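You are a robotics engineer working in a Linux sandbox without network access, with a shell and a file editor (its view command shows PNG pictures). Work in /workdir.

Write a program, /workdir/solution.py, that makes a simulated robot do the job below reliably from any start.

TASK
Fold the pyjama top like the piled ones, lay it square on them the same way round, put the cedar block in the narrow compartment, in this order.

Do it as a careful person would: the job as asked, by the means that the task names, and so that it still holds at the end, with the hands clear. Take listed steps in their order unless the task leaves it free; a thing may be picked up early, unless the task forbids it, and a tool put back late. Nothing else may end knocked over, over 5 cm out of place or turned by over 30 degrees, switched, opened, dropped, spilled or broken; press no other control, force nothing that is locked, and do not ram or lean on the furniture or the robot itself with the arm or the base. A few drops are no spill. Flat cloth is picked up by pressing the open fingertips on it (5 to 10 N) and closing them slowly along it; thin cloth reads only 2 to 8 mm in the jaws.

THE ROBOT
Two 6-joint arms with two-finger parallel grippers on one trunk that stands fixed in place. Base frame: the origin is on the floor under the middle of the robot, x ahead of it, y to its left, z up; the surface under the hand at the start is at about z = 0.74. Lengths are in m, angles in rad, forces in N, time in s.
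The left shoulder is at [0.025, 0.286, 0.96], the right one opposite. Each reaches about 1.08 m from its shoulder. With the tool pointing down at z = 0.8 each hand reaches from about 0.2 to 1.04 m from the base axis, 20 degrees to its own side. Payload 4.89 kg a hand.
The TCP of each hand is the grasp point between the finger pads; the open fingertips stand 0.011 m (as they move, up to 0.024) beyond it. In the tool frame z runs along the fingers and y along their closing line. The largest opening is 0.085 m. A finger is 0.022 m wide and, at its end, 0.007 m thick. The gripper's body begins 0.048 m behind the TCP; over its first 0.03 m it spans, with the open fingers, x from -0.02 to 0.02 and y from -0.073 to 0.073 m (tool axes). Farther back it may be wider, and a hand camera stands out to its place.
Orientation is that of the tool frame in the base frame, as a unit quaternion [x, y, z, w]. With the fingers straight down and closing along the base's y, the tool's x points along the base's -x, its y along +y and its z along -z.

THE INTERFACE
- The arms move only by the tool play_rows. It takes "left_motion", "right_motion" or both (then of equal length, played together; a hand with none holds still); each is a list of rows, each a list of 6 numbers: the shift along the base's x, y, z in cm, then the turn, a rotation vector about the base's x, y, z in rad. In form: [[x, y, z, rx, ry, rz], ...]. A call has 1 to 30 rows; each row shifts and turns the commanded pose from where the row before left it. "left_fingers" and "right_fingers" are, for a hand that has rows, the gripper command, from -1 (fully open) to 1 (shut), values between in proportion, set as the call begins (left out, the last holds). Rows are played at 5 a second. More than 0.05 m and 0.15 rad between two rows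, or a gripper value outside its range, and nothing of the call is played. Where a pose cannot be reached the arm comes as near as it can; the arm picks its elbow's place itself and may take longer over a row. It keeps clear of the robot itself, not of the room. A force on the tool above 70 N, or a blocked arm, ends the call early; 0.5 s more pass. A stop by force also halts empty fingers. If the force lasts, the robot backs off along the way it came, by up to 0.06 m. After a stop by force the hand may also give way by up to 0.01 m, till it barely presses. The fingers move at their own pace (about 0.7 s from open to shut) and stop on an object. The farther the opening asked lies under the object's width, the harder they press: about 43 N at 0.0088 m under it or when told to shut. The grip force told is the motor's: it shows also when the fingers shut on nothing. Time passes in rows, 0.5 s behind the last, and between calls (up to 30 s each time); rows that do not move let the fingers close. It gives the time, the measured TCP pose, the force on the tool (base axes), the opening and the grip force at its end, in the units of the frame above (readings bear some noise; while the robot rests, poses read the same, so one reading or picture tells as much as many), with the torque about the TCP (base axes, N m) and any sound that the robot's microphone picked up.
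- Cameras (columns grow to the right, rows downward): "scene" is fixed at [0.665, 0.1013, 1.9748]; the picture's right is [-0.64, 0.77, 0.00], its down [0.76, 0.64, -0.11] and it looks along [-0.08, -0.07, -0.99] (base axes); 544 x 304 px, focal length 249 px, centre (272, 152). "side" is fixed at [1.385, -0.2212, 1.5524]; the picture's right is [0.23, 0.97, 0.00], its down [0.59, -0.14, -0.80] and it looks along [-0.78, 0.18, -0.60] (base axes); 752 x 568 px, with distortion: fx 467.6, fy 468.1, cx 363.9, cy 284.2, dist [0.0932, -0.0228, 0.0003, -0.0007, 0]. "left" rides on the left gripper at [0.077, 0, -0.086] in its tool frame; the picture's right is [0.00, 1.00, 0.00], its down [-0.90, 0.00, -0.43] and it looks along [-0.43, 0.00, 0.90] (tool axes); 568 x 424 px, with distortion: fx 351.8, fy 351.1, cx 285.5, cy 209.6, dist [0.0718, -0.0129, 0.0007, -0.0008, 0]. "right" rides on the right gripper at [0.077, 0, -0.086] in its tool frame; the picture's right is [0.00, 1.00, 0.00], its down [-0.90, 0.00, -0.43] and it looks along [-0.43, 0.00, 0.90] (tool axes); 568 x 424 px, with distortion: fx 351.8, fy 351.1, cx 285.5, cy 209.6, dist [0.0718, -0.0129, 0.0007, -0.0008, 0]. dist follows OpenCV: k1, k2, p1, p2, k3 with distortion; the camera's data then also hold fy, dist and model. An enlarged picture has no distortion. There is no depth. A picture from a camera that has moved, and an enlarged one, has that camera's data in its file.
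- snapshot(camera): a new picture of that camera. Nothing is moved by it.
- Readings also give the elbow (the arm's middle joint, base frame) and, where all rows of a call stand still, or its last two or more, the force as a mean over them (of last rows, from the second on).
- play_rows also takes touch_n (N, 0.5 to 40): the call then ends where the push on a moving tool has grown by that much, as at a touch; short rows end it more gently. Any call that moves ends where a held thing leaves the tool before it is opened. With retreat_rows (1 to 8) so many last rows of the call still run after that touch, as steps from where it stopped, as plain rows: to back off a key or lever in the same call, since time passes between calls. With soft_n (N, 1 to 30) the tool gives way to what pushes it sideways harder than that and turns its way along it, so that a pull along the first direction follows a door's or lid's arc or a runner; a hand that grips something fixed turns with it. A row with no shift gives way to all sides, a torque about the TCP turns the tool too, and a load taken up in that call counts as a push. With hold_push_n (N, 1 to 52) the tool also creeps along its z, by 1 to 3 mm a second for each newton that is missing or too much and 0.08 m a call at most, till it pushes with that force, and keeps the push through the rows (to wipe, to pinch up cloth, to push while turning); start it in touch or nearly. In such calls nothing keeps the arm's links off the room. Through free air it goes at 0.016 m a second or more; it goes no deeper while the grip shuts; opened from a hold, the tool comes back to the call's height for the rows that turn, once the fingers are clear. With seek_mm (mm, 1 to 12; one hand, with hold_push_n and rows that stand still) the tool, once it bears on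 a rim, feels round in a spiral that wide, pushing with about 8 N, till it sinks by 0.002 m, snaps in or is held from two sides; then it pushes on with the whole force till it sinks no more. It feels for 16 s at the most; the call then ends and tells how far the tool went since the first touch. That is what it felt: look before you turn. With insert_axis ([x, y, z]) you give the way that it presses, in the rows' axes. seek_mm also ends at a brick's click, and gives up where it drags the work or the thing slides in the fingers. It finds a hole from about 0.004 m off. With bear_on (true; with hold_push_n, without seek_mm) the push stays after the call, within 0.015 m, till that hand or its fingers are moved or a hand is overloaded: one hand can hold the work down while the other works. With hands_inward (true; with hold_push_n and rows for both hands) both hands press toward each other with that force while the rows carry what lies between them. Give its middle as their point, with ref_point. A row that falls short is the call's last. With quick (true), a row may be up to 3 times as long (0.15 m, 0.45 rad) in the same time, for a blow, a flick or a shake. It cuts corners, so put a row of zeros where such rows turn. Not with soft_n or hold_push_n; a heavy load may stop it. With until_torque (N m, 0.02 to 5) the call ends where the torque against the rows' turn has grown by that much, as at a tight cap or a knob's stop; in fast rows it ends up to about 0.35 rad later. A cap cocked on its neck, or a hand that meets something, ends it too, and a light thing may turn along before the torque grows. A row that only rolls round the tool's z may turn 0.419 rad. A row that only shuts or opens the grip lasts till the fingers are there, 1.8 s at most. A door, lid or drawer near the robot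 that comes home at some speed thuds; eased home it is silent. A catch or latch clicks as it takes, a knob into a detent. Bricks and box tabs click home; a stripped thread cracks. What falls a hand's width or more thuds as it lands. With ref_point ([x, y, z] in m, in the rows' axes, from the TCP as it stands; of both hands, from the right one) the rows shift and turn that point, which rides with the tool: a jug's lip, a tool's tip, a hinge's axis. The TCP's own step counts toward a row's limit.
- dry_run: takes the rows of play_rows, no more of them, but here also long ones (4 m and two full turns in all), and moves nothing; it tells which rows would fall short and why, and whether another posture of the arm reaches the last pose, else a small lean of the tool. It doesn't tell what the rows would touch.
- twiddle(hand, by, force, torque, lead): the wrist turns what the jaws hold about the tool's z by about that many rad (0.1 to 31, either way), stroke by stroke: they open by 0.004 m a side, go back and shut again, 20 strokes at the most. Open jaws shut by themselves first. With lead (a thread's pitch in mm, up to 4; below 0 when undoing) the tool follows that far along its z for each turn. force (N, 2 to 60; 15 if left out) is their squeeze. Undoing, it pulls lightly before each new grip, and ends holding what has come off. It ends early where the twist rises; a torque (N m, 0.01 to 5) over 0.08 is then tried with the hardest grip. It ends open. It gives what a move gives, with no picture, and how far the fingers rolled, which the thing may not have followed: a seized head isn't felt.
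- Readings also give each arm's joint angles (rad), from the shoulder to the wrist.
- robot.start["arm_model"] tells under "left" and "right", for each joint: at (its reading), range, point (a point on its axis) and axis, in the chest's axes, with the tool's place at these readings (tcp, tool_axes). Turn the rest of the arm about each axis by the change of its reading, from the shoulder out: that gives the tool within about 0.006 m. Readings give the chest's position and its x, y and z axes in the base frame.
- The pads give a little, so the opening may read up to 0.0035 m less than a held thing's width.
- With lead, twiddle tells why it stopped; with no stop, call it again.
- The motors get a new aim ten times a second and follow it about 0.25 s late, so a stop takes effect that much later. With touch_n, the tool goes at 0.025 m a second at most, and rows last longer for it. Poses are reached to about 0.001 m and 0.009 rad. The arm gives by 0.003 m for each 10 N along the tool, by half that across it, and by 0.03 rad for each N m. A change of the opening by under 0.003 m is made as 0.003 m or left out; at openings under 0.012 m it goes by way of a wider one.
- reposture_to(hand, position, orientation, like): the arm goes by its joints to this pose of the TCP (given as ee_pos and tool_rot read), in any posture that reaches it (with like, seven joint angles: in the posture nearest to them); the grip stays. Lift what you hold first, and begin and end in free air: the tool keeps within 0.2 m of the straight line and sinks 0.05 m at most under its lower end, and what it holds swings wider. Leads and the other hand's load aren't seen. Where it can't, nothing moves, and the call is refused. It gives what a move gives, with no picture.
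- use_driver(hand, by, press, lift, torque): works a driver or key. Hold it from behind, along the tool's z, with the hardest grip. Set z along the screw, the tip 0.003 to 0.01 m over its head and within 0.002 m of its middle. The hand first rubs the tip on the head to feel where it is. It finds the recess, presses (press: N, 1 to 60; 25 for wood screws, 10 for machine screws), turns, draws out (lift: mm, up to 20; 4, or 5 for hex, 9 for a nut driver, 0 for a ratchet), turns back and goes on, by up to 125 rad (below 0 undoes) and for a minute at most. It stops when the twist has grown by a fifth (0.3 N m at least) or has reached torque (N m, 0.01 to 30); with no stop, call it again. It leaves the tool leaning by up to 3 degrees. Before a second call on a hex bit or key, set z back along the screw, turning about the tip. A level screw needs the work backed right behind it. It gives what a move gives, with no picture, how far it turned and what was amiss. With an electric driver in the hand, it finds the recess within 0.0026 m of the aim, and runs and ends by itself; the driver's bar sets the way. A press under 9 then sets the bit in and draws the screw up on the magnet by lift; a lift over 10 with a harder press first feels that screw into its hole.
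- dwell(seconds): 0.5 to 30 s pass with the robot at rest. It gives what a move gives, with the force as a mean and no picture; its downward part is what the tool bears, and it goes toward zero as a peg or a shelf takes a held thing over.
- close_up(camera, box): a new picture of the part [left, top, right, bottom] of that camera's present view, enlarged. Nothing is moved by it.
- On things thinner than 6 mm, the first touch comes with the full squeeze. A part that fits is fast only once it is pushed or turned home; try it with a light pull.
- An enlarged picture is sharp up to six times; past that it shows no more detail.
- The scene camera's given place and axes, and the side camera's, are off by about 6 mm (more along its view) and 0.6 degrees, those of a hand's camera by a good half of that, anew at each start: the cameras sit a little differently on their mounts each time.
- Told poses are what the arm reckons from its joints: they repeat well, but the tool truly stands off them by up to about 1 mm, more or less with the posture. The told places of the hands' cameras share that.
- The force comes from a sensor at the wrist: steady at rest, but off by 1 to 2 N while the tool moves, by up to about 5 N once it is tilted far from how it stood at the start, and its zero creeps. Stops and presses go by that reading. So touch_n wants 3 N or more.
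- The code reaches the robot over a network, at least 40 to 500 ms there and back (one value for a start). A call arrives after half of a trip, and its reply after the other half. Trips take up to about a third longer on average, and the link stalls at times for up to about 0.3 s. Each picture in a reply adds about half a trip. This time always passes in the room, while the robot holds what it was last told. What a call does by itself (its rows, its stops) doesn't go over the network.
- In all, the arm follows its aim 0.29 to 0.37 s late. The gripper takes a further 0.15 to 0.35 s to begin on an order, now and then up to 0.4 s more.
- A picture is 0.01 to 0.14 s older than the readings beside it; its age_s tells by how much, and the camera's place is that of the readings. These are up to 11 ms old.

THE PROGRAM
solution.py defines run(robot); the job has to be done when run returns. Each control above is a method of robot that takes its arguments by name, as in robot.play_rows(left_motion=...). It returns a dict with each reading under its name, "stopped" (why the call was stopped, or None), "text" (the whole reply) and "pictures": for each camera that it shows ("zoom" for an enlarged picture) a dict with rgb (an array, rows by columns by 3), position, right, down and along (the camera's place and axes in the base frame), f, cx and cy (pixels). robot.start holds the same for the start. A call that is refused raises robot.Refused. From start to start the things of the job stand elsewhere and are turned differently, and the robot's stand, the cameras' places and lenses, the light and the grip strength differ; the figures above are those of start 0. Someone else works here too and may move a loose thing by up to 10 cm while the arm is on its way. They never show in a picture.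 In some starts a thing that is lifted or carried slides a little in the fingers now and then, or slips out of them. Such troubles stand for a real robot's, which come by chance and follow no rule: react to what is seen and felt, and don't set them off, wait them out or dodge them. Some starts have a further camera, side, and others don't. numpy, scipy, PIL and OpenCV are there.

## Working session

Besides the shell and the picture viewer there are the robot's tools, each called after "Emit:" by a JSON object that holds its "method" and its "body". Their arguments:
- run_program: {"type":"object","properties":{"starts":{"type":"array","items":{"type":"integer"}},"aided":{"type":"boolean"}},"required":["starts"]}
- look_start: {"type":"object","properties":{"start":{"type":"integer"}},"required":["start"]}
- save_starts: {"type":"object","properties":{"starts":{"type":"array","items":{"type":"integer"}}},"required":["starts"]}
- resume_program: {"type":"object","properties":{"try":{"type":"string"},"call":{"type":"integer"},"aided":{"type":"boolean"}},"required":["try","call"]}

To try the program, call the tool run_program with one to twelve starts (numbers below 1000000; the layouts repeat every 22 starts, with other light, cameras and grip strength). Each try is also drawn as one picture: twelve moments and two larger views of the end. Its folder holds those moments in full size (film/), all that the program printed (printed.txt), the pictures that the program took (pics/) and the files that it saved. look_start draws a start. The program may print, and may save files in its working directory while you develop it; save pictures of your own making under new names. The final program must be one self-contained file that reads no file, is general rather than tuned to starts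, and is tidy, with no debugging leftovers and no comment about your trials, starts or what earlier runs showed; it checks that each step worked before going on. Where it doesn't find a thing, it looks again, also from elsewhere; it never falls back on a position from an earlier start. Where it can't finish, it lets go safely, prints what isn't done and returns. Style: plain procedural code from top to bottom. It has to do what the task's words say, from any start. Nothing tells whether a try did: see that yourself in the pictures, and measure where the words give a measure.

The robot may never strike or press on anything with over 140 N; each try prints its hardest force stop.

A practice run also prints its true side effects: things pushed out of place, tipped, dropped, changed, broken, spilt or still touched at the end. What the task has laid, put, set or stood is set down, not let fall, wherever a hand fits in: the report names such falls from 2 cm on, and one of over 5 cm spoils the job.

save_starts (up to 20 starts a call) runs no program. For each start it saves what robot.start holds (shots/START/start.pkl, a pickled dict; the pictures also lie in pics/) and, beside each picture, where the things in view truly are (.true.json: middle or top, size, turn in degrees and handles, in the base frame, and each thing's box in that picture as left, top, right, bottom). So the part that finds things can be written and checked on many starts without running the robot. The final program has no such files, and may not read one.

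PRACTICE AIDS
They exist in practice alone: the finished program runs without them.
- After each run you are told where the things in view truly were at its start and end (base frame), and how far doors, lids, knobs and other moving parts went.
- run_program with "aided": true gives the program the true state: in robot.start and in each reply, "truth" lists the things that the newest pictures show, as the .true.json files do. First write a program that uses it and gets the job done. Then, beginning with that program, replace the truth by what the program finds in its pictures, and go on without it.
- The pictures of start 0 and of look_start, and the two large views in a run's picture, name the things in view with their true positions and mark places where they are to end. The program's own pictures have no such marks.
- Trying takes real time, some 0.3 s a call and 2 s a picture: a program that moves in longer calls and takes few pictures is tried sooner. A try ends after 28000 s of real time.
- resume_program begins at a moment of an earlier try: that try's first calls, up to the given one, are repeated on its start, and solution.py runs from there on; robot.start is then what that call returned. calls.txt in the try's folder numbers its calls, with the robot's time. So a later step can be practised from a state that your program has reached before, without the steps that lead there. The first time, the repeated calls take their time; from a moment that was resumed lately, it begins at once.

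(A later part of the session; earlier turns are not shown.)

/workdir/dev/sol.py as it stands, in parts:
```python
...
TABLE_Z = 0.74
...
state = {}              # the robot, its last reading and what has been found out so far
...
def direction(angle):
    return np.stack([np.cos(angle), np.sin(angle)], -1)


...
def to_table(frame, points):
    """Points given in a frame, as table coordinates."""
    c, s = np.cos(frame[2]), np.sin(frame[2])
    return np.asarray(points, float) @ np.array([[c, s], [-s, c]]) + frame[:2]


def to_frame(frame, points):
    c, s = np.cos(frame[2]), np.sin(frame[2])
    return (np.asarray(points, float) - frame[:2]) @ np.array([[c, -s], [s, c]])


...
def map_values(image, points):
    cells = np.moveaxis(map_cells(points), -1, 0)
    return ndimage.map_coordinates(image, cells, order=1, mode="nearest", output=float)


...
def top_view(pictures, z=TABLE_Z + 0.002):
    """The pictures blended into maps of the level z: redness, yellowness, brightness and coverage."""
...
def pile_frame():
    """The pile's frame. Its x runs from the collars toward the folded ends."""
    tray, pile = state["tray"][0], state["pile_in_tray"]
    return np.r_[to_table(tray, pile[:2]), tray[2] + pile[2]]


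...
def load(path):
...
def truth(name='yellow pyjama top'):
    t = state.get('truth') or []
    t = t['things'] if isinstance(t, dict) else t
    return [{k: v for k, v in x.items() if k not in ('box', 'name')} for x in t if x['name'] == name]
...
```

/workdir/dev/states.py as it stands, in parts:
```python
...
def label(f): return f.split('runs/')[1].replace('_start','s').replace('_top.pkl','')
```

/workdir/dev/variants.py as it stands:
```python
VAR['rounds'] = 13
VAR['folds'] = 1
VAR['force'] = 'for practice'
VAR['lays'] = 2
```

```bash
cd /workdir; cat src/60_spread.py src/70_fold.py
```

```text
# ---------------------------------------------------------------- spreading the top

SHORT_RUN = 0.26        # so far the top is drawn along when only its upper part has to lie flat
SMOOTHING = 0.09        # so far it is pulled back by its hem after it has been laid down by its shoulders


def best_place(footprint, reaches, near, angles, liking=lambda angle: 0.0):
    """The frame in which a footprint has most room and the hands reach best, with its score.

    Each reach is (hand, point in the frame, height, greatest lean)."""
    grid = np.array(list(itertools.product(np.arange(0.2, 1.1, 0.0125), np.arange(-0.6, 0.61, 0.025))))
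    edge = along_line(footprint, 0.04, closed=True)
    options = []
    for angle in angles:
        room = map_values(state["room"], grid[:, None] + to_table([0, 0, angle], edge)).min(1)
        spare = np.min([spare_reach(hand, grid + to_table([0, 0, angle], point), height, lean)
                        for hand, point, height, lean in reaches], axis=0)
        score = np.minimum(room, 0.06) + 4 * np.minimum(room - 0.012, 0) + np.minimum(spare, 0.04)
        score += np.minimum(spare, 0) + liking(angle) - 0.03 * np.linalg.norm(grid - near, axis=1)
        options.append((np.r_[grid[score.argmax()], angle], score.max()))
    return max(options, key=lambda option: option[1])


def folding_ease(bed):
    """The score of the hardest of the three folds for a top that lies on this bed, or somewhat off it."""
    try:
        sides = [plan_side_fold(bed + [0.015, 0.015 * mirror[1] * np.cos(bed[2]), 0], CUFF * mirror, HEM_CORNER * mirror)[0]
                 for mirror in BOTH_SIDES]
        return min(*sides, plan_hem_fold(bed, [LENGTH, 0.07] * BOTH_SIDES)[0])
    except Failed:
        return -1.0


def choose_beds():
    """Choose where the top is folded, its collar away from the pile's, and where it is laid to turn it round."""
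    sides = -np.sign(np.cos(pile_frame()[2]))
    reaches = []
    for hand in HANDS:
        own = [1, sides * SIDE[hand]]
        far, near = (HEM_CORNER * own, CUFF * own)[::int(sides)]
        reaches += [(hand, far, 0, 0.1), (OTHER[hand], near, 0, 0.1), (hand, HEM_CORNER * own * [1, 0.45], 0, -0.05),
                    (hand, (SHOULDER - [SMOOTHING, 0]) * own, 0, -0.1), (hand, (LENGTH, SHOULDER[1] * own[1]), LENGTH, 0.9)]
    footprint = OUTLINE - np.outer((OUTLINE[:, 0] < CUFF[0] + 0.01) & (OUTLINE[:, 0] >= SHOULDER[0] - 0.01), [SMOOTHING - 0.01, 0])
    options = []
    for turn, y in itertools.product((0, 0.15, -0.15, 0.3, -0.3, 0.45, -0.45, 0.6, -0.6), (0, 0.15, -0.15)):
        angle = (1 - sides) * np.pi / 2 + turn
        bed, score = best_place(footprint, reaches, (0.55, y) - direction(angle) * LENGTH / 2, [angle])
        if score > max([option[0] for option in options], default=-9) - 0.04:
            options.append((score + folding_ease(bed) - 0.01 * abs(turn), bed))
        if options[-1][0] > 0.125:
            break
    dbg('bed options', len(options), max(o[0] for o in options)) #DBG
    state["bed"] = max(options, key=lambda option: option[0])[1]
    reaches = [(h, SHOULDER * side, 0, 0.0) for h in HANDS for side in BOTH_SIDES]
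    reaches += [(h, (SHORT_RUN + 0.05, 0.14 * SIDE[h]), LENGTH, 0.9) for h in HANDS]
    state["cross_bed"], _ = best_place(rectangle(0, SHORT_RUN + 0.08, -0.2, 0.2), reaches, (0.5, 0), (-np.pi / 2, np.pi / 2))
    dbg('beds', state["bed"], state["cross_bed"]) #DBG


def draw_out(cloth, end):
    """Hang the top from one end and lay it down lengthwise. Returns where that end and the other lie."""
    spot, closing = end_spot(cloth, end)
    hand = nearer_hand(spot)
    reaches = [(hand, (-0.35, 0), 0.55, 0.6), (hand, (0.25, 0), 0, 0.0), (OTHER[hand], (-0.27, 0), 0, 0.0)]
    frame, _ = best_place(rectangle(-0.34, 0.28, -0.13, 0.13), reaches + [(hand, (-0.25, 0), 0, 0.0)], spot,
                          np.arange(-np.pi, np.pi, np.pi / 12), lambda angle: -0.02 * abs(np.cos(angle)))
    start, tail, finish = to_table(frame, [(-0.35, 0), (-0.22, 0), (0.25, 0)])
    yaw = min(yaws_for(closing), key=lambda y: abs(y - heading(spot - shoulder(hand)[:2])))
    last_yaw = yaws_for(frame[2])[0]
    travel({hand: pose(spot, 0.2, yaw), OTHER[hand]: rest_pose(OTHER[hand])})
    pinch({hand: grip_pose(hand, spot, 0.002, yaw)}, END_PINCH)
    move({hand: [pose((spot + cloth["centre"]) / 2, 0.3, yaw), pose(cloth["centre"], 0.5, yaw), pose(start, 0.55, last_yaw)]})
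    hold_still([hand], 2)
    check_hold([hand])
    move({hand: [pose(start, 0.5, last_yaw), pose(finish, 0.01, last_yaw)]})
    let_go([hand], direction(frame[2]))
    return np.array([finish, tail])


def lift_and_lay(spots, closings, width, span, depth, places, lean=0.0):
    """Hang the top between two spots, pull it taut and lay it down with the held edge leading.

    places(order) lists frames whose x runs from the held edge back along the cloth, each with the side
    of it that the left hand takes, the length of the way and a cost.
    Returns the frame that was taken and where the two spots have come to lie."""
    def plans(grips, order):
        slack = min(np.linalg.norm(spots[0] - spots[1]), span - 0.015)
        for frame, sides, run, cost in places(order):
            turn = line_turn(grips, frame, sides)
            route = [(run, slack, depth + 0.035, 0), (run, span, depth + 0.01, 0), (run - 0.1, span, depth - 0.04, 0),
                     (0.1, span, 0.105, lean), (0, span, 0.008, lean)]
            lifted = {h: pose(g[:2], 0.18, g[3]) for h, g in grips.items()}
            laying = [{h: pose(to_table(frame, (x, sides * SIDE[h] * y / 2)), z, g[3] + turn, pointing(direction(frame[2]), a))
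                       for h, g in grips.items()} for x, y, z, a in route]
            pairs = [lifted, halfway(lifted, laying[0])] + laying
            yield {h: np.array([pair[h] for pair in pairs]) for h in HANDS}, cost + 0.01 * abs(turn)

    _, grips, further = two_hand_grips(spots, closings, plans)
    pinch(grips, width)
    move({h: p[:3] for h, p in further.items()})
    taut = pull_taut(span + 0.03 - np.linalg.norm(further["left"][2, :2] - further["right"][2, :2]))
    laying = with_span({h: p[3:] for h, p in further.items()}, taut - 0.006)
    move(laying, step=0.035)
    back = unit(laying["left"][-2, :2] - laying["left"][-1, :2])
    hs('laid') #DBG
    let_go(HANDS, -back)
    held = np.array([laying[h][-1, :2] for h in HANDS])
    return np.r_[held.mean(0), heading(back)], held


def spread_between_ends(cloth, ends):
    """Hold the top by two opposite ends and lay it down doubled. Returns where they and its tail lie."""
    spots, closings = zip(*(end_spot(cloth, end) for end in ends))
    options = []
    for sides in (1, -1):
        reaches = [(h, (x, 0.25 * sides * SIDE[h]), z, lean) for h in HANDS
                   for x, z, lean in ((0, 0, 0.2), (0.36, 0.34, 0.7))]
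        reaches += [(h, (0.2, 0.05 * sides * SIDE[OTHER[h]]), 0, 0.0) for h in HANDS]
        frame, score = best_place(rectangle(-0.04, 0.31, -0.28, 0.28), reaches, cloth["centre"],
                                  np.arange(-np.pi, np.pi, np.pi / 12), lambda angle: 0.02 * sides * np.cos(angle))
        options.append((frame, sides, 0.36, -score))
    options = [option[:3] + (option[3] - min(o[3] for o in options),) for option in options]
    laid, held = lift_and_lay(spots, closings, END_PINCH, 0.49, 0.3, lambda order: options)
    return np.vstack([held, to_table(laid, (0.3, 0))])


def spread_by_hem(cloth, corners):
    """Hang the top by the corners of its hem and lay it on its bed, which brings out its collar."""
    spots, closings = zip(*(end_spot(cloth, corner) for corner in corners))
    frame = np.r_[to_table(state["bed"], (LENGTH - 0.01, 0)), state["bed"][2] + np.pi]
    places = [(frame, np.sign(np.cos(frame[2])), LENGTH + 0.05, 0.0)]
    lift_and_lay(spots, closings, END_PINCH, 0.28, LENGTH - 0.015, lambda order: places, 0.3)
    return state["bed"]


def spread_by_shoulders(cloth, frame, shoulders):
    """Hang the top by its shoulders and lay it front down beyond its bed, or crosswise if the arms would cross.

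    Returns the frame in which it should lie then."""
    spots = [edge_spot(cloth, point, -direction(frame[2]), 0.012) for point in shoulders]
    inset = SHOULDER[0] + 0.01
    bed, cross_bed = (np.r_[to_table(state[k], (x, 0)), state[k][2]] for k, x in (("bed", inset - SMOOTHING), ("cross_bed", inset)))
    sides = np.sign(np.cos(bed[2]))
    left_spot = int((sides > 0) == shows_front(cloth, frame))

    def places(order):
        if order["left"] == left_spot:
            return [(bed, sides, LENGTH + 0.02, 0.0)]
        return [(cross_bed, side, SHORT_RUN, 0.12) for side in (1, -1)]

    laid, _ = lift_and_lay(spots, [frame[2]] * 2, EDGE_PINCH, 2 * SHOULDER[1], LENGTH - SHOULDER[0], places, 0.5)
    return np.r_[to_table(laid, (-inset, 0)), laid[2]]


def wants_smoothing(cloth, frame):
    """Whether the top lies beyond its bed, front down and with its hem spread."""
    hem = hem_corners(cloth, frame)
    beyond_bed = np.r_[to_table(state["bed"], (-SMOOTHING, 0)), state["bed"][2]]
    spread = hem[:, 0].min() > LENGTH - 0.08 and 0.25 < hem[0, 1] - hem[1, 1] < 0.34
    return frames_agree(frame, beyond_bed, 0.055, 0.3) and spread and not shows_front(cloth, frame)


def smooth_by_hem(cloth, frame):
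    """Pull the top onto its bed by its hem, which draws out what is curled under at its shoulders."""
    bed = state["bed"]
    spots = [edge_spot(cloth, corner, direction(frame[2]), 0.012)
             for corner in to_table(frame, hem_corners(cloth, frame) - [0, 0.018] * BOTH_SIDES)]
    span = np.linalg.norm(spots[0] - spots[1])
    goals = to_table(bed, [LENGTH - 0.004, span / 2] * BOTH_SIDES)
    turn, lean = wrap(bed[2] - frame[2]), pointing(-direction(bed[2]), 0.3)

    def plans(grips, order):
        yield {h: np.array([pose((spots[k] + goals[k]) / 2, 0.03, grips[h][3] + turn, lean),
                            pose(goals[k], 0.008, grips[h][3] + turn, lean)]) for h, k in order.items()}, 0.0

    _, grips, further = two_hand_grips(spots, [frame[2]] * 2, plans)
    pinch(grips, EDGE_PINCH)
    move(with_span(further, pull_taut(0.024) - 0.008), step=0.015)
    let_go(HANDS, direction(bed[2]))
    return bed


def spreading_step(cloth, collar, expected, held, steps):
    """Take the next step toward a flat top, given the steps so far and where the last one held and left it.

    Returns the frame in which the top should lie now, if that is known, and the points that it was held by."""
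    frame, last, recent = expected if collar is None else collar, steps[-1], steps[-7:]
    both_hands = recent[-2:] != ["trouble"] * 2
    crosswise = expected is not None and frames_agree(expected, state["cross_bed"], 0.02, 0.1)
    if both_hands and frame is not None and wants_smoothing(cloth, frame):
        steps.append("smooth")
        return smooth_by_hem(cloth, frame), ()
    if both_hands and (collar is not None or crosswise) and recent.count("shoulders") < 4 - recent.count("smooth") // 3:
        steps.append("shoulders")
        shoulders = to_table(frame, SHOULDER * BOTH_SIDES) if collar is None else shoulder_points(cloth, collar)
        return spread_by_shoulders(cloth, frame, shoulders), ()
    hem = find_hem(cloth, frame)
    if both_hands and hem is not None and last not in ("start", "draw", "hem") and recent.count("hem") < 2:
        steps.append("hem")
        return spread_by_hem(cloth, hem), ()
    ends = farthest_ends(cloth, held[:2] if last == "ends" else ())
    drawn_out = len(steps) > 2 and np.linalg.norm(ends[0] - ends[1]) > (0.43 if last == "draw" else 0.47)
    if both_hands and drawn_out and recent[-2:] != ["ends"] * 2:
        steps.append("ends")
        return None, spread_between_ends(cloth, ends)
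    if last == "ends":
        end = apex(cloth, held)
    elif last == "draw":
        end = max(ends, key=lambda e: np.linalg.norm(e - held[0]))
    else:
        end = sorted(ends, key=lambda e: np.linalg.norm(e - (0.5, 0)))[recent.count("trouble") // 2 % 2]
    steps.append("draw")
    return None, draw_out(cloth, end)


def spread_top():
    """Work on the top until it lies flat on its bed, front down. Returns what is seen of it and its frame."""
    near, expected, held, steps = state["top"][0][:2], None, (), ["start"]
    while len(steps) < VAR.get('rounds', 40) and steps[-6:] != ["trouble"] * 6:
        done = len(steps)
        try:
            put_down()
            cloth = look_at_top(find_top() if steps[-3:] == ["trouble"] * 3 else near)
            near, collar = cloth["centre"], find_collar(cloth, expected, 0.0033 if steps[-1] == "ends" else 0.0027)
            dbg('top: %.3f long, %.3f m2, collar %.1f' % (np.linalg.norm(np.subtract(*farthest_ends(cloth))), cloth['area'], 1000 * cloth['misfit']), truth1()) #DBG
            show('top', cloth['view'], [to_table(collar, OUTLINE)] if collar is not None else [], cloth) #DBG
            flaw = "its collar does not show" if collar is None else flaw_of(cloth, collar, np.clip(steps.count("smooth") - 1, 0, 3))
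            if flaw is None:
                return cloth, squared(cloth, collar)
            expected, held = spreading_step(cloth, collar, expected, held, steps)
            say(f"spread the top ({steps[-1]}), since {flaw}")
            near = np.mean(held, axis=0) if expected is None else to_table(expected, (LENGTH / 2, 0))
        except Failed as trouble:
            say(f"once more: {trouble}")
            dbg('was', steps[done:]) #DBG
            steps[done:], expected = ["trouble"], None
    raise Failed("the top would not lie flat")

# ---------------------------------------------------------------- folding the top

FOLD_LENGTH = 0.225
FOLD_WIDTHS = (0.088, 0.078)    # from the middle to a side fold, at the shoulder and at the hem


def plan_fold(spots, goals, closing, lean, landing, height=0.0):
    """Plan how an edge, pinched at two spots, is carried over in an arc to lie at the goals."""
    def plans(grips, order):
        further = {}
        for hand, k in order.items():
            way = goals[k] - spots[k]
            rise = 0.3 * np.linalg.norm(way) + 0.008
            further[hand] = np.array([pose(spots[k] + way * (1 - np.cos(np.pi * s)) / 2, rise * np.sin(np.pi * s) + landing * s,
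                                           grips[hand][3], pointing(-unit(way), lean * s) + (1 - s) * grips[hand][4:])
                                      for s in np.linspace(0, 1, 7)[1:]])
        yield further, 0.0

    return two_hand_grips(spots, [closing] * 2, plans, height)


def plan_side_fold(frame, cuff, corner, wider=0.0):
    """Plan the fold of one side in over the back, by the tip of its sleeve and the corner of the hem."""
    side = np.sign(cuff[1])
    spots = np.array([cuff + [0.005, -0.012 * side], corner + [-0.017, -0.01 * side]])
    goals = spots * [1, -1] + 2 * np.outer(np.add(FOLD_WIDTHS, 0.003 + wider / 2), [0, side])
    return plan_fold(to_table(frame, spots), to_table(frame, goals), frame[2] + np.pi / 2, 0.6, 0.012 + 0.003 * (side < 0))


def plan_hem_fold(frame, spots):
    """Plan the fold of the lower half up over the sleeves."""
    goals = np.stack([2 * FOLD_LENGTH - spots[:, 0], spots[:, 1] - spots[:, 1].mean()], -1)
    return plan_fold(to_table(frame, spots), to_table(frame, goals), frame[2], 0.5, 0.022, 0.002)


def fold_over(plan, wider):
    """Carry out a fold, if both hands get a firm hold. Returns whether they did."""
    _, grips, further = plan
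    travel({h: g + RAISED for h, g in grips.items()}, {h: EDGE_PINCH + wider for h in HANDS})
    close_on_cloth(grips, EDGE_PINCH + wider)
    if min(opening(h) for h in HANDS) < FIRM_HOLD:
        let_go(HANDS)
        return False
    move(further, step=0.025)
    check_hold(HANDS)
    hs('landed') #DBG
    let_go(HANDS, unit(further["left"][-1, :2] - grips["left"][:2]))
    return True


def end_spots(cloth, frame, length, inset):
    """Two spots on the end of the folded top that lies away from its collar, each near one side."""
    edges = [outermost(cloth, frame, side * [0, 1], (length - 0.07, length - 0.02))[1] for side in BOTH_SIDES]
    return np.array([edge_spot(cloth, to_table(frame, (length, y - inset * side[1])), direction(frame[2]), 0.01)
                     for y, side in zip(edges, BOTH_SIDES)])


def side_widths(cloth, frame, length):
    """How far the cloth reaches to either side, in bands from the shoulders on."""
    starts = np.arange(0.04, length - 0.05, 0.03)
    return np.array([[abs(outermost(cloth, frame, side * [0, 1], (x, x + 0.03))[1]) for x in starts] for side in BOTH_SIDES])


def fold_top(cloth, frame):
    """Fold the flat top into a packet. Returns what is seen of it, its frame and its length."""
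    for side, name in enumerate(("one side in", "the other side in", "the hem up")):
        say(f"folding {name}")
        for wider in WIDER:
            if side < 2:
                plan = plan_side_fold(frame, cuffs(cloth, frame)[side], hem_corners(cloth, frame)[side], wider)
            else:
                plan = plan_hem_fold(frame, to_frame(frame, end_spots(cloth, frame, LENGTH, 0.015)))
            folded = fold_over(plan, wider)
            if folded and side == 2:
                return look_at_packet(frame)
            cloth = look_at_top(to_table(frame, (LENGTH / 2, 0)), 0.006)
            collar = fit_line(cloth["depth"], COLLAR[4:-4], frame)
            dbg('fold look', folded, to_frame(frame, collar[:2]), collar[2] - frame[2], truth1()) #DBG
            if np.linalg.norm(collar[:2] - frame[:2]) < 0.03:
                frame = np.r_[collar[:2], frame[2]]
            show('fold', cloth['view'], [to_table(frame, rectangle(0, LENGTH, -0.09, 0.09))], cloth, 0.26) #DBG
            if folded:
                break
        else:
            raise Failed("the fingers hold no cloth")
        widths = side_widths(cloth, frame, LENGTH)[:side + 1]
        dbg('widths', widths.min(1), widths.max(1)) #DBG
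        if widths.max() > 0.105 or widths.min() < 0.064:
            raise Failed("a side fold is off its line")


def look_at_packet(frame):
    """Look at the folded top and check its size. Returns what is seen of it, its frame and its length."""
    cloth = look_at_top(to_table(frame, (FOLD_LENGTH / 2, 0)), 0.012)
    box, size = bounding_box(cloth["outline"])
    angle = frame[2] + wrap(box[2] - frame[2], np.pi / 2)
    outline = to_frame(np.r_[box[:2], angle], cloth["outline"])
    length, width = np.ptp(outline, axis=0)
    frame = np.r_[box[:2] - length / 2 * direction(angle), angle]
    show('fold', cloth['view'], [to_table(frame, rectangle(0, length, -width / 2, width / 2))], cloth, 0.26) #DBG
    dbg('packet %.3f x %.3f fill %.3f' % (length, width, cloth["area"] / (length * width)), truth1()) #DBG
    if np.abs([length, width] - PILE_SIZE).max() > 0.02 or cloth["area"] < 0.85 * length * width:
        raise Failed("the folded top is not of the piled ones' size")
    return cloth, frame, length
```

```bash
cd /workdir; cat src/80_block.py src/90_run.py src/95_dbg.py
```

```text
# ---------------------------------------------------------------- the cedar block

BLOCK_SIZE, BLOCK_HEIGHT = np.array([0.07, 0.038]), 0.022
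CARRY_HEIGHT = 0.038


def block_in(picture, base):
    """The frame of the block, standing at that height, if the picture shows all of it."""
    view = top_view([picture], TABLE_Z + base + BLOCK_HEIGHT / 2)
    red, yellow = (cv2.GaussianBlur(view[k], (0, 0), 0.7) for k in ("red", "yellow"))
    cedar = view["seen"] & map_polygon(box_corners(*state["table"], 0.01)) & (red > 0.36) & (red - yellow > 0.06)
    for blob in regions(opened(ndimage.binary_fill_holes(cedar), 5), 0.0015):
        frame, size = bounding_box(mask_points(blob))
        dbg('block', frame, size) #DBG
        if np.abs(size - BLOCK_SIZE - 0.002).max() < 0.013 and view["seen"][map_polygon(box_corners(frame, size, 0.003))].all():
            return frame
    return None


def find_block():
    for turn in (0.0, 0.6, -0.6):
        picture = look_at(at_height(state["block"][0][:2], TABLE_Z), 0.4, turn)
        dump('block', [picture]) #DBG
        frame = block_in(picture, 0.0)
        if frame is not None:
            state["block"] = frame, BLOCK_SIZE
            return frame
        look_round(("block",))
    raise Failed("the cedar block is not to be seen")


def block_grip(hand, frame):
    """How to take the block: by its ends where the hand has room beside the tray, else by its sides."""
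    knuckles = to_table(frame, rectangle(-0.075, 0.075, -0.02, 0.02))
    beyond_tray = np.abs(to_frame(state["tray"][0], along_line(knuckles, 0.01, True))) - TRAY_SIZE / 2
    by_ends = beyond_tray.max(1).min() > 0.0
    yaws = yaws_for(frame[2] + (0 if by_ends else np.pi / 2))
    yaw = min(yaws, key=lambda y: abs(y - heading(frame[:2] - shoulder(hand)[:2])))
    return grip_pose(hand, frame[:2], -0.002 if by_ends else 0.004, yaw), by_ends


def pick_block():
    """Take the block. Returns the hand, its pose on the block and whether it has it by the ends."""
    frame = find_block()
    for _ in range(5):
        hand = nearer_hand(frame)
        grip, by_ends = block_grip(hand, frame)
        travel({hand: grip + RAISED}, {hand: OPEN})
        seen = block_in(snapshot(hand), 0.0)
        if seen is not None and np.linalg.norm(seen[:2] - frame[:2]) < 0.006 and abs(wrap(seen[2] - frame[2], np.pi)) < 0.15:
            break
        frame = find_block() if seen is None else seen
    else:
        raise Failed("the cedar block does not stay in one place")
    move({hand: [grip + [0, 0, 0.034, 0, 0, 0]]}, fingers={hand: OPEN if by_ends else 0.06})
    if move({hand: [grip]}, step=0.005, touch_n=6):
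        raise Failed("a finger met something beside the cedar block")
    width = BLOCK_SIZE[0 if by_ends else 1]
    hold_still([hand], 1, {hand: width - 0.008})
    hs('block', [hand]) #DBG
    move({hand: [grip + [0, 0, CARRY_HEIGHT, 0, 0, 0]]}, step=0.015)
    hs('block', [hand]) #DBG
    if abs(opening(hand) - width + 0.001) > 0.0045:
        raise Failed("the cedar block is not in the fingers")
    return hand, grip, by_ends


def set_block(hand, grip, via, place, closing, floor):
    """Carry the held block low by way of a point and set it down at a place, the fingers closing along a direction."""
    yaw = min(yaws_for(closing), key=lambda y: abs(y - grip[3]) + abs(y - heading(place - shoulder(hand)[:2])))
    height = grip[2] - TABLE_Z
    goal = pose(place, height + floor, yaw, to_table([0, 0, yaw - grip[3]], grip[4:]))
    above = pose(place, height + CARRY_HEIGHT, yaw, goal[4:])
    move({hand: [pose(via, height + CARRY_HEIGHT, grip[3], grip[4:]), above]}, step=0.025)
    touched = move({hand: [goal - [0, 0, 0.008, 0, 0, 0]]}, step=0.003, touch_n=4)
    hs('set %s' % touched, [hand]) #DBG
    if measured_pose(hand)[2] > goal[2] + 0.008:
        raise Failed("the cedar block came to rest too high")
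    hold_still([hand], 1, {hand: min(OPEN, opening(hand) + 0.016)})
    move({hand: [shifted(hand, z=0.15)]}, step=0.03)


def block_is_home():
    tray = state["tray"][0]
    picture = look_at(at_height(to_table(tray, COMPARTMENT), TABLE_Z), 0.35)
    dump('home', [picture]) #DBG
    frame = block_in(picture, COMPARTMENT_FLOOR)
    if frame is None:
        return False
    state["block"] = frame, BLOCK_SIZE
    corners = to_frame(tray, box_corners(frame, BLOCK_SIZE)) - COMPARTMENT
    return bool((np.abs(corners) < COMPARTMENT_SIZE / 2 + 0.002).all())


def store_block():
    for _ in range(6):
        try:
            tray = locate_tray()
            hand, grip, by_ends = pick_block()
            try:
                if by_ends:
                    via = to_table(tray, (COMPARTMENT[0], to_frame(tray, grip[:2])[1]))
                    set_block(hand, grip, via, to_table(tray, COMPARTMENT), tray[2] + np.pi / 2, COMPARTMENT_FLOOR)
                else:
                    set_block(hand, grip, grip[:2], grip[:2], tray[2] + np.pi / 2, 0.0)
            except Failed:
                if BLOCK_SIZE[1] - 0.005 < opening(hand) < BLOCK_SIZE[0] + 0.004:
                    move({hand: [shifted(hand, z=0.02)]})
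                    set_block(hand, grip, grip[:2], grip[:2], grip[3] + np.pi / 2, 0.0)
                raise
            if by_ends and block_is_home():
                return
        except Failed as trouble:
            say(f"once more: {trouble}")
            move({h: [shifted(h, z=0.12)] for h in HANDS})
    raise Failed("the cedar block is not in the narrow compartment")



# ---------------------------------------------------------------- the job

def survey():
    look_round()
    calibrate_cameras()
    locate_pile()
    choose_beds()


def attempted(step, times=1):
    """Whether the step works in one of so many attempts."""
    for _ in range(times):
        try:
            step()
            return True
        except Failed as trouble:
            say(str(trouble))
    return False


def run(robot):
    state.clear()
    state.update(robot=robot, reading=robot.start, mounts={}, table_tint={}, shut={h: False for h in HANDS})
    dinit() #DBG
    stacked = attempted(survey, 2) and attempted(stack_top)
    attempted(put_down, 3)
    returned = attempted(return_tray, 2)
    stored = stacked and attempted(store_block)
    attempted(lambda: travel({h: rest_pose(h) for h in HANDS}, {h: OPEN for h in HANDS}), 2)
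    for done, what in ((stacked, "the top is not lying folded on the pile"), (returned, "the tray is not back in its place"),
                       (stored, "the cedar block is not in the narrow compartment")):
        if not done:
            say(f"not done: {what}")
    say("the hands are at rest")

import os, pickle, time, re
np.set_printoptions(precision=4, suppress=True, linewidth=250, legacy='1.25')
VAR = {'relax': 0.008, 'shoulder': np.array([0.042, 0.128]), 'lean': 0.5}
D = {'n': 0, 't0': time.time()}
def dinit():
    m = re.search(r'start(\d+)', os.getcwd()); D['start'] = int(m.group(1)) if m else -1
    exec(open('/workdir/dev/variants.py').read(), globals())
def dbg(*a):
    print('[%4.0f %5.1f]' % (time.time() - D['t0'], state['reading']['time']), *a, file=open('log.txt', 'a') if 'start' in D else None)
say = dbg
def dump(name, obj):
    if 'start' not in D: return
    D['n'] += 1
    def pack(o):
        if isinstance(o, dict) and 'rgb' in o:
            return dict(o, rgb=cv2.imencode('.png', o['rgb'])[1].tobytes(), clear=cv2.imencode('.png', o['clear'])[1].tobytes())
        if isinstance(o, dict): return {k: pack(v) for k, v in o.items()}
        if isinstance(o, (list, tuple)): return [pack(v) for v in o]
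        return o
    st = {k: v for k, v in state.items() if k not in ('robot', 'room', 'reading')}
    st['reading'] = {k: v for k, v in state['reading'].items() if k != 'pictures'}
    pickle.dump((pack(obj), pack(st)), open('d%02d_%s.pkl' % (D['n'], name), 'wb'))
def load(path):
    def unpack(o):
        if isinstance(o, dict) and 'rgb' in o:
            return dict(o, rgb=cv2.imdecode(np.frombuffer(o['rgb'], np.uint8), 1), clear=cv2.imdecode(np.frombuffer(o['clear'], np.uint8), 0))
        if isinstance(o, dict): return {k: unpack(v) for k, v in o.items()}
        if isinstance(o, list): return [unpack(v) for v in o]
        return o
    obj, st = pickle.load(open(path, 'rb')); state.update(unpack(st))
    if 'table' in state: map_free_space()
    return unpack(obj)
def render(view, lines=(), cloth=None, half=0.33):
    g = view['bright'] * 135; im = np.dstack([g * np.exp(-view['yellow']), g, g * np.exp(view['red'] - 0.1)])
    im = np.clip(im * view['seen'][..., None], 0, 255).astype(np.uint8)
    if cloth is not None: im[cloth['print']] = (255, 0, 255)
    im = cv2.resize(im, None, fx=2, fy=2, interpolation=cv2.INTER_CUBIC)
    for l in lines: cv2.polylines(im, [np.round(map_cells(l)[:, ::-1] * 2 + 0.5).astype(np.int32)], True, (0, 0, 255), 1)
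    if cloth is not None:
        c = (map_cells((cloth['points'].min(0) + cloth['points'].max(0)) / 2) * 2).astype(int); n = int(half * 1000)
        im = np.pad(im, ((n, n), (n, n), (0, 0)))[c[0]:c[0] + 2 * n, c[1]:c[1] + 2 * n]
    return im
def show(name, view, lines=(), cloth=None, half=0.33):
    if 'start' in D: cv2.imwrite('v%02d_%s.jpg' % (D['n'], name), render(view, lines, cloth, half))
def dsnap(name, at=None, r=None):
    if not VAR.get('snaps', True): return
    D['n'] += 1
    if 'side' not in D:
        try: D['side'] = dict(state['robot'].snapshot(camera='side')['pictures']['side'], camera='side')
        except Exception: D['side'] = None
    p = D['side']
    if p is None: return
    pts = [measured_pose(h)[:3] for h in HANDS if opening(h) < 0.06] or [[0.6, 0, 0.8]]
    if at is not None: pts = [at]
    uv = project(p, np.array(pts)); z = max(q[2] for q in pts)
    c = uv.mean(0); r = r or 90 + 250 * (z - 0.74); c[1] += r * 0.4 * (z > 0.9); H, W = p['rgb'].shape[:2]
    box = [max(0, c[0] - r * 1.3), max(0, c[1] - r), min(W, c[0] + r * 1.3), min(H, c[1] + r)]
    try: rgb = state['robot'].close_up(camera='side', box=[float(b) for b in box])['pictures']['zoom']['rgb']
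    except Exception as e: return dbg('dsnap', e)
    cv2.imwrite('v%02d_%s.jpg' % (D['n'], name), rgb[:, :, ::-1])
def resume(robot, path):
    state.clear(); state.update(robot=robot, reading=robot.start, mounts={}, table_tint={}, shut={h: False for h in HANDS}); dinit()
    obj = load('/workdir/runs/' + path); state['reading'] = robot.dwell(seconds=0.5)
    return obj
def truth(name='yellow pyjama top'):
    t = state.get('truth') or []
    t = t['things'] if isinstance(t, dict) else t
    return [{k: v for k, v in x.items() if k not in ('box', 'name')} for x in t if x['name'] == name]
_snapshot = snapshot
def snapshot(camera):
    reply = state['robot'].snapshot(camera=camera); state['truth'] = reply.get('truth')
    return tagged(reply['pictures'][camera], camera)
def hs(tag, hands=HANDS):
    dbg(tag, *['%s z%.1f w%.1f F%s' % (h[0], 1000 * (measured_pose(h)[2] - TABLE_Z), 1000 * opening(h), state['reading'][h + '_contact_force']) for h in hands])
def truth1():
    t = truth()
    return {k: t[0][k] for k in ('top_z', 'lies_open')} if t else None
def judged():
    t = truth()
    if not t: return ''
    pile = pile_frame(); c = to_frame(pile, np.array(t[0]['corners'])[:, :2]); c = c[np.lexsort((c[:, 1], c[:, 0] > 0))]
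    c = np.vstack([sorted(c[c[:, 0] < 0].tolist(), key=lambda p: p[1]), sorted(c[c[:, 0] > 0].tolist(), key=lambda p: p[1])])
    return 'TRUE c %s neck %s mid %s top %.3f' % ((1000 * c).round().astype(int).tolist(), (1000 * to_frame(pile, t[0]['neck'][:2])).round(), (1000 * to_frame(pile, t[0]['centre'][:2])).round(), t[0]['top_z'])
```

```bash
cd /workdir; cat /tmp/ed.py; cat > /tmp/t7.py <<'EOF'
import sys,glob; sys.path.insert(0,'/workdir/dev')
from states import *
import sol
sol.dbg=lambda *a: None
def neck_place(view, pile):
    shade = np.log(view["bright"] + 0.01)
    grooves = np.clip(cv2.GaussianBlur(shade, (0, 0), 1.6) - cv2.GaussianBlur(shade, (0, 0), 0.5), -0.05, 0.05)
    places = np.array(list(itertools.product(np.arange(-0.1, -0.02, 0.0015), np.arange(-0.04, 0.04, 0.0015))))
    arc = direction(np.linspace(-1.25, 1.25, 41)) - [0.6, 0]
    match = np.max([map_values(grooves, to_table(pile, places[:, None] + arc * size)).mean(1)
                    for size in itertools.product((0.058, 0.066), (0.052, 0.058, 0.064))], axis=0)
    return places[match.argmax()], match.max(), np.median(match)
for f in sorted(glob.glob('/workdir/runs/01[789]*/d*_stack.pkl')+glob.glob('/workdir/runs/02*/d*_stack.pkl'))+sorted(glob.glob('/workdir/runs/018*/d04_pile.pkl')):
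    pics=load(f); 
    try: pile=pile_frame()
    except KeyError: pile=np.r_[to_table(state['tray'][0],(0.044,0)),state['tray'][0][2]]
    z=TABLE_Z+(0.06 if 'stack' in f else 0.045)
    view=top_view(pics[:1],z); b=neck_place(view,pile); t=truth()
    neck=to_frame(pile,t[0]['neck'][:2]) if t and 'stack' in f else np.zeros(2)
    print(label(f),'%.4f'%b[1],(1000*b[0]).round(),'true',(1000*neck).round())
EOF
python3 /tmp/t7.py
```

```text
def sub(f,a,b,n=1):
    s=open(f).read(); assert s.count(a)>=1,(f,a); open(f,'w').write(s.replace(a,b) if n==0 else s.replace(a,b,n))
def cut(f,a,b,new=''):
    s=open(f).read(); i=s.index(a); j=s.index(b,i+1) if b else len(s); open(f,'w').write(s[:i]+new+s[j:])
017s10/d30_stack.pkl 0.0415 [-62.  -7.] true [-95.  -2.]
017s14/d32_stack.pkl 0.0337 [-77.   2.] true [-97.  -2.]
017s17/d30_stack.pkl 0.0404 [-65.  14.] true [-108.   10.]
017s4/d36_stack.pkl 0.0419 [-70.  -8.] true [-98.  -4.]
018s14/d23_stack.pkl 0.0430 [-44. -34.] true [-83. -29.]
018s14/d27_stack.pkl 0.0391 [-46. -34.] true [-90. -31.]
018s15/d31_stack.pkl 0.0375 [-55. -13.] true [-87. -10.]
018s16/d21_stack.pkl 0.0379 [-67.  -8.] true [-98.  -4.]
018s16/d25_stack.pkl 0.0366 [-56.  -5.] true [-94.  -5.]
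018s18/d25_stack.pkl 0.0353 [-77.  14.] true [-100.    2.]
018s18/d29_stack.pkl 0.0365 [-50.  -5.] true [-82. -22.]
018s2/d22_stack.pkl 0.0391 [-68. -19.] true [-100.  -17.]
018s2/d26_stack.pkl 0.0414 [-52. -22.] true [-100.  -16.]
018s5/d22_stack.pkl 0.0375 [-68. -17.] true [-93. -10.]
018s5/d26_stack.pkl 0.0356 [-52.   2.] true [-81.  10.]
018s7/d28_stack.pkl 0.0387 [-65.  -8.] true [-99.  -9.]
018s7/d32_stack.pkl 0.0385 [-56. -20.] true [-90. -20.]
019s14/d04_stack.pkl 0.0415 [-50. -34.] true [-88. -29.]
020s14/d04_stack.pkl 0.0431 [-50. -32.] true [-88. -27.]
021s14/d04_stack.pkl 0.0421 [-50. -32.] true [-89. -27.]
022s14/d04_stack.pkl 0.0415 [-64. -17.] true [-101.  -12.]
018s0/d04_pile.pkl 0.0411 [-61.   1.] true [0. 0.]
018s1/d04_pile.pkl 0.0410 [-61.  -1.] true [0. 0.]
018s14/d04_pile.pkl 0.0407 [-61.  -1.] true [0. 0.]
018s15/d04_pile.pkl 0.0418 [-61.  -1.] true [0. 0.]
018s16/d04_pile.pkl 0.0416 [-58.  -1.] true [0. 0.]
018s18/d04_pile.pkl 0.0429 [-59.   1.] true [0. 0.]
018s19/d04_pile.pkl 0.0433 [-59.   1.] true [0. 0.]
018s2/d04_pile.pkl 0.0434 [-61.   1.] true [0. 0.]
018s3/d04_pile.pkl 0.0404 [-61.  -2.] true [0. 0.]
018s5/d04_pile.pkl 0.0413 [-61.  -1.] true [0. 0.]
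018s7/d04_pile.pkl 0.0417 [-59.  -1.] true [0. 0.]
018s8/d04_pile.pkl 0.0401 [-59.   1.] true [0. 0.]
```

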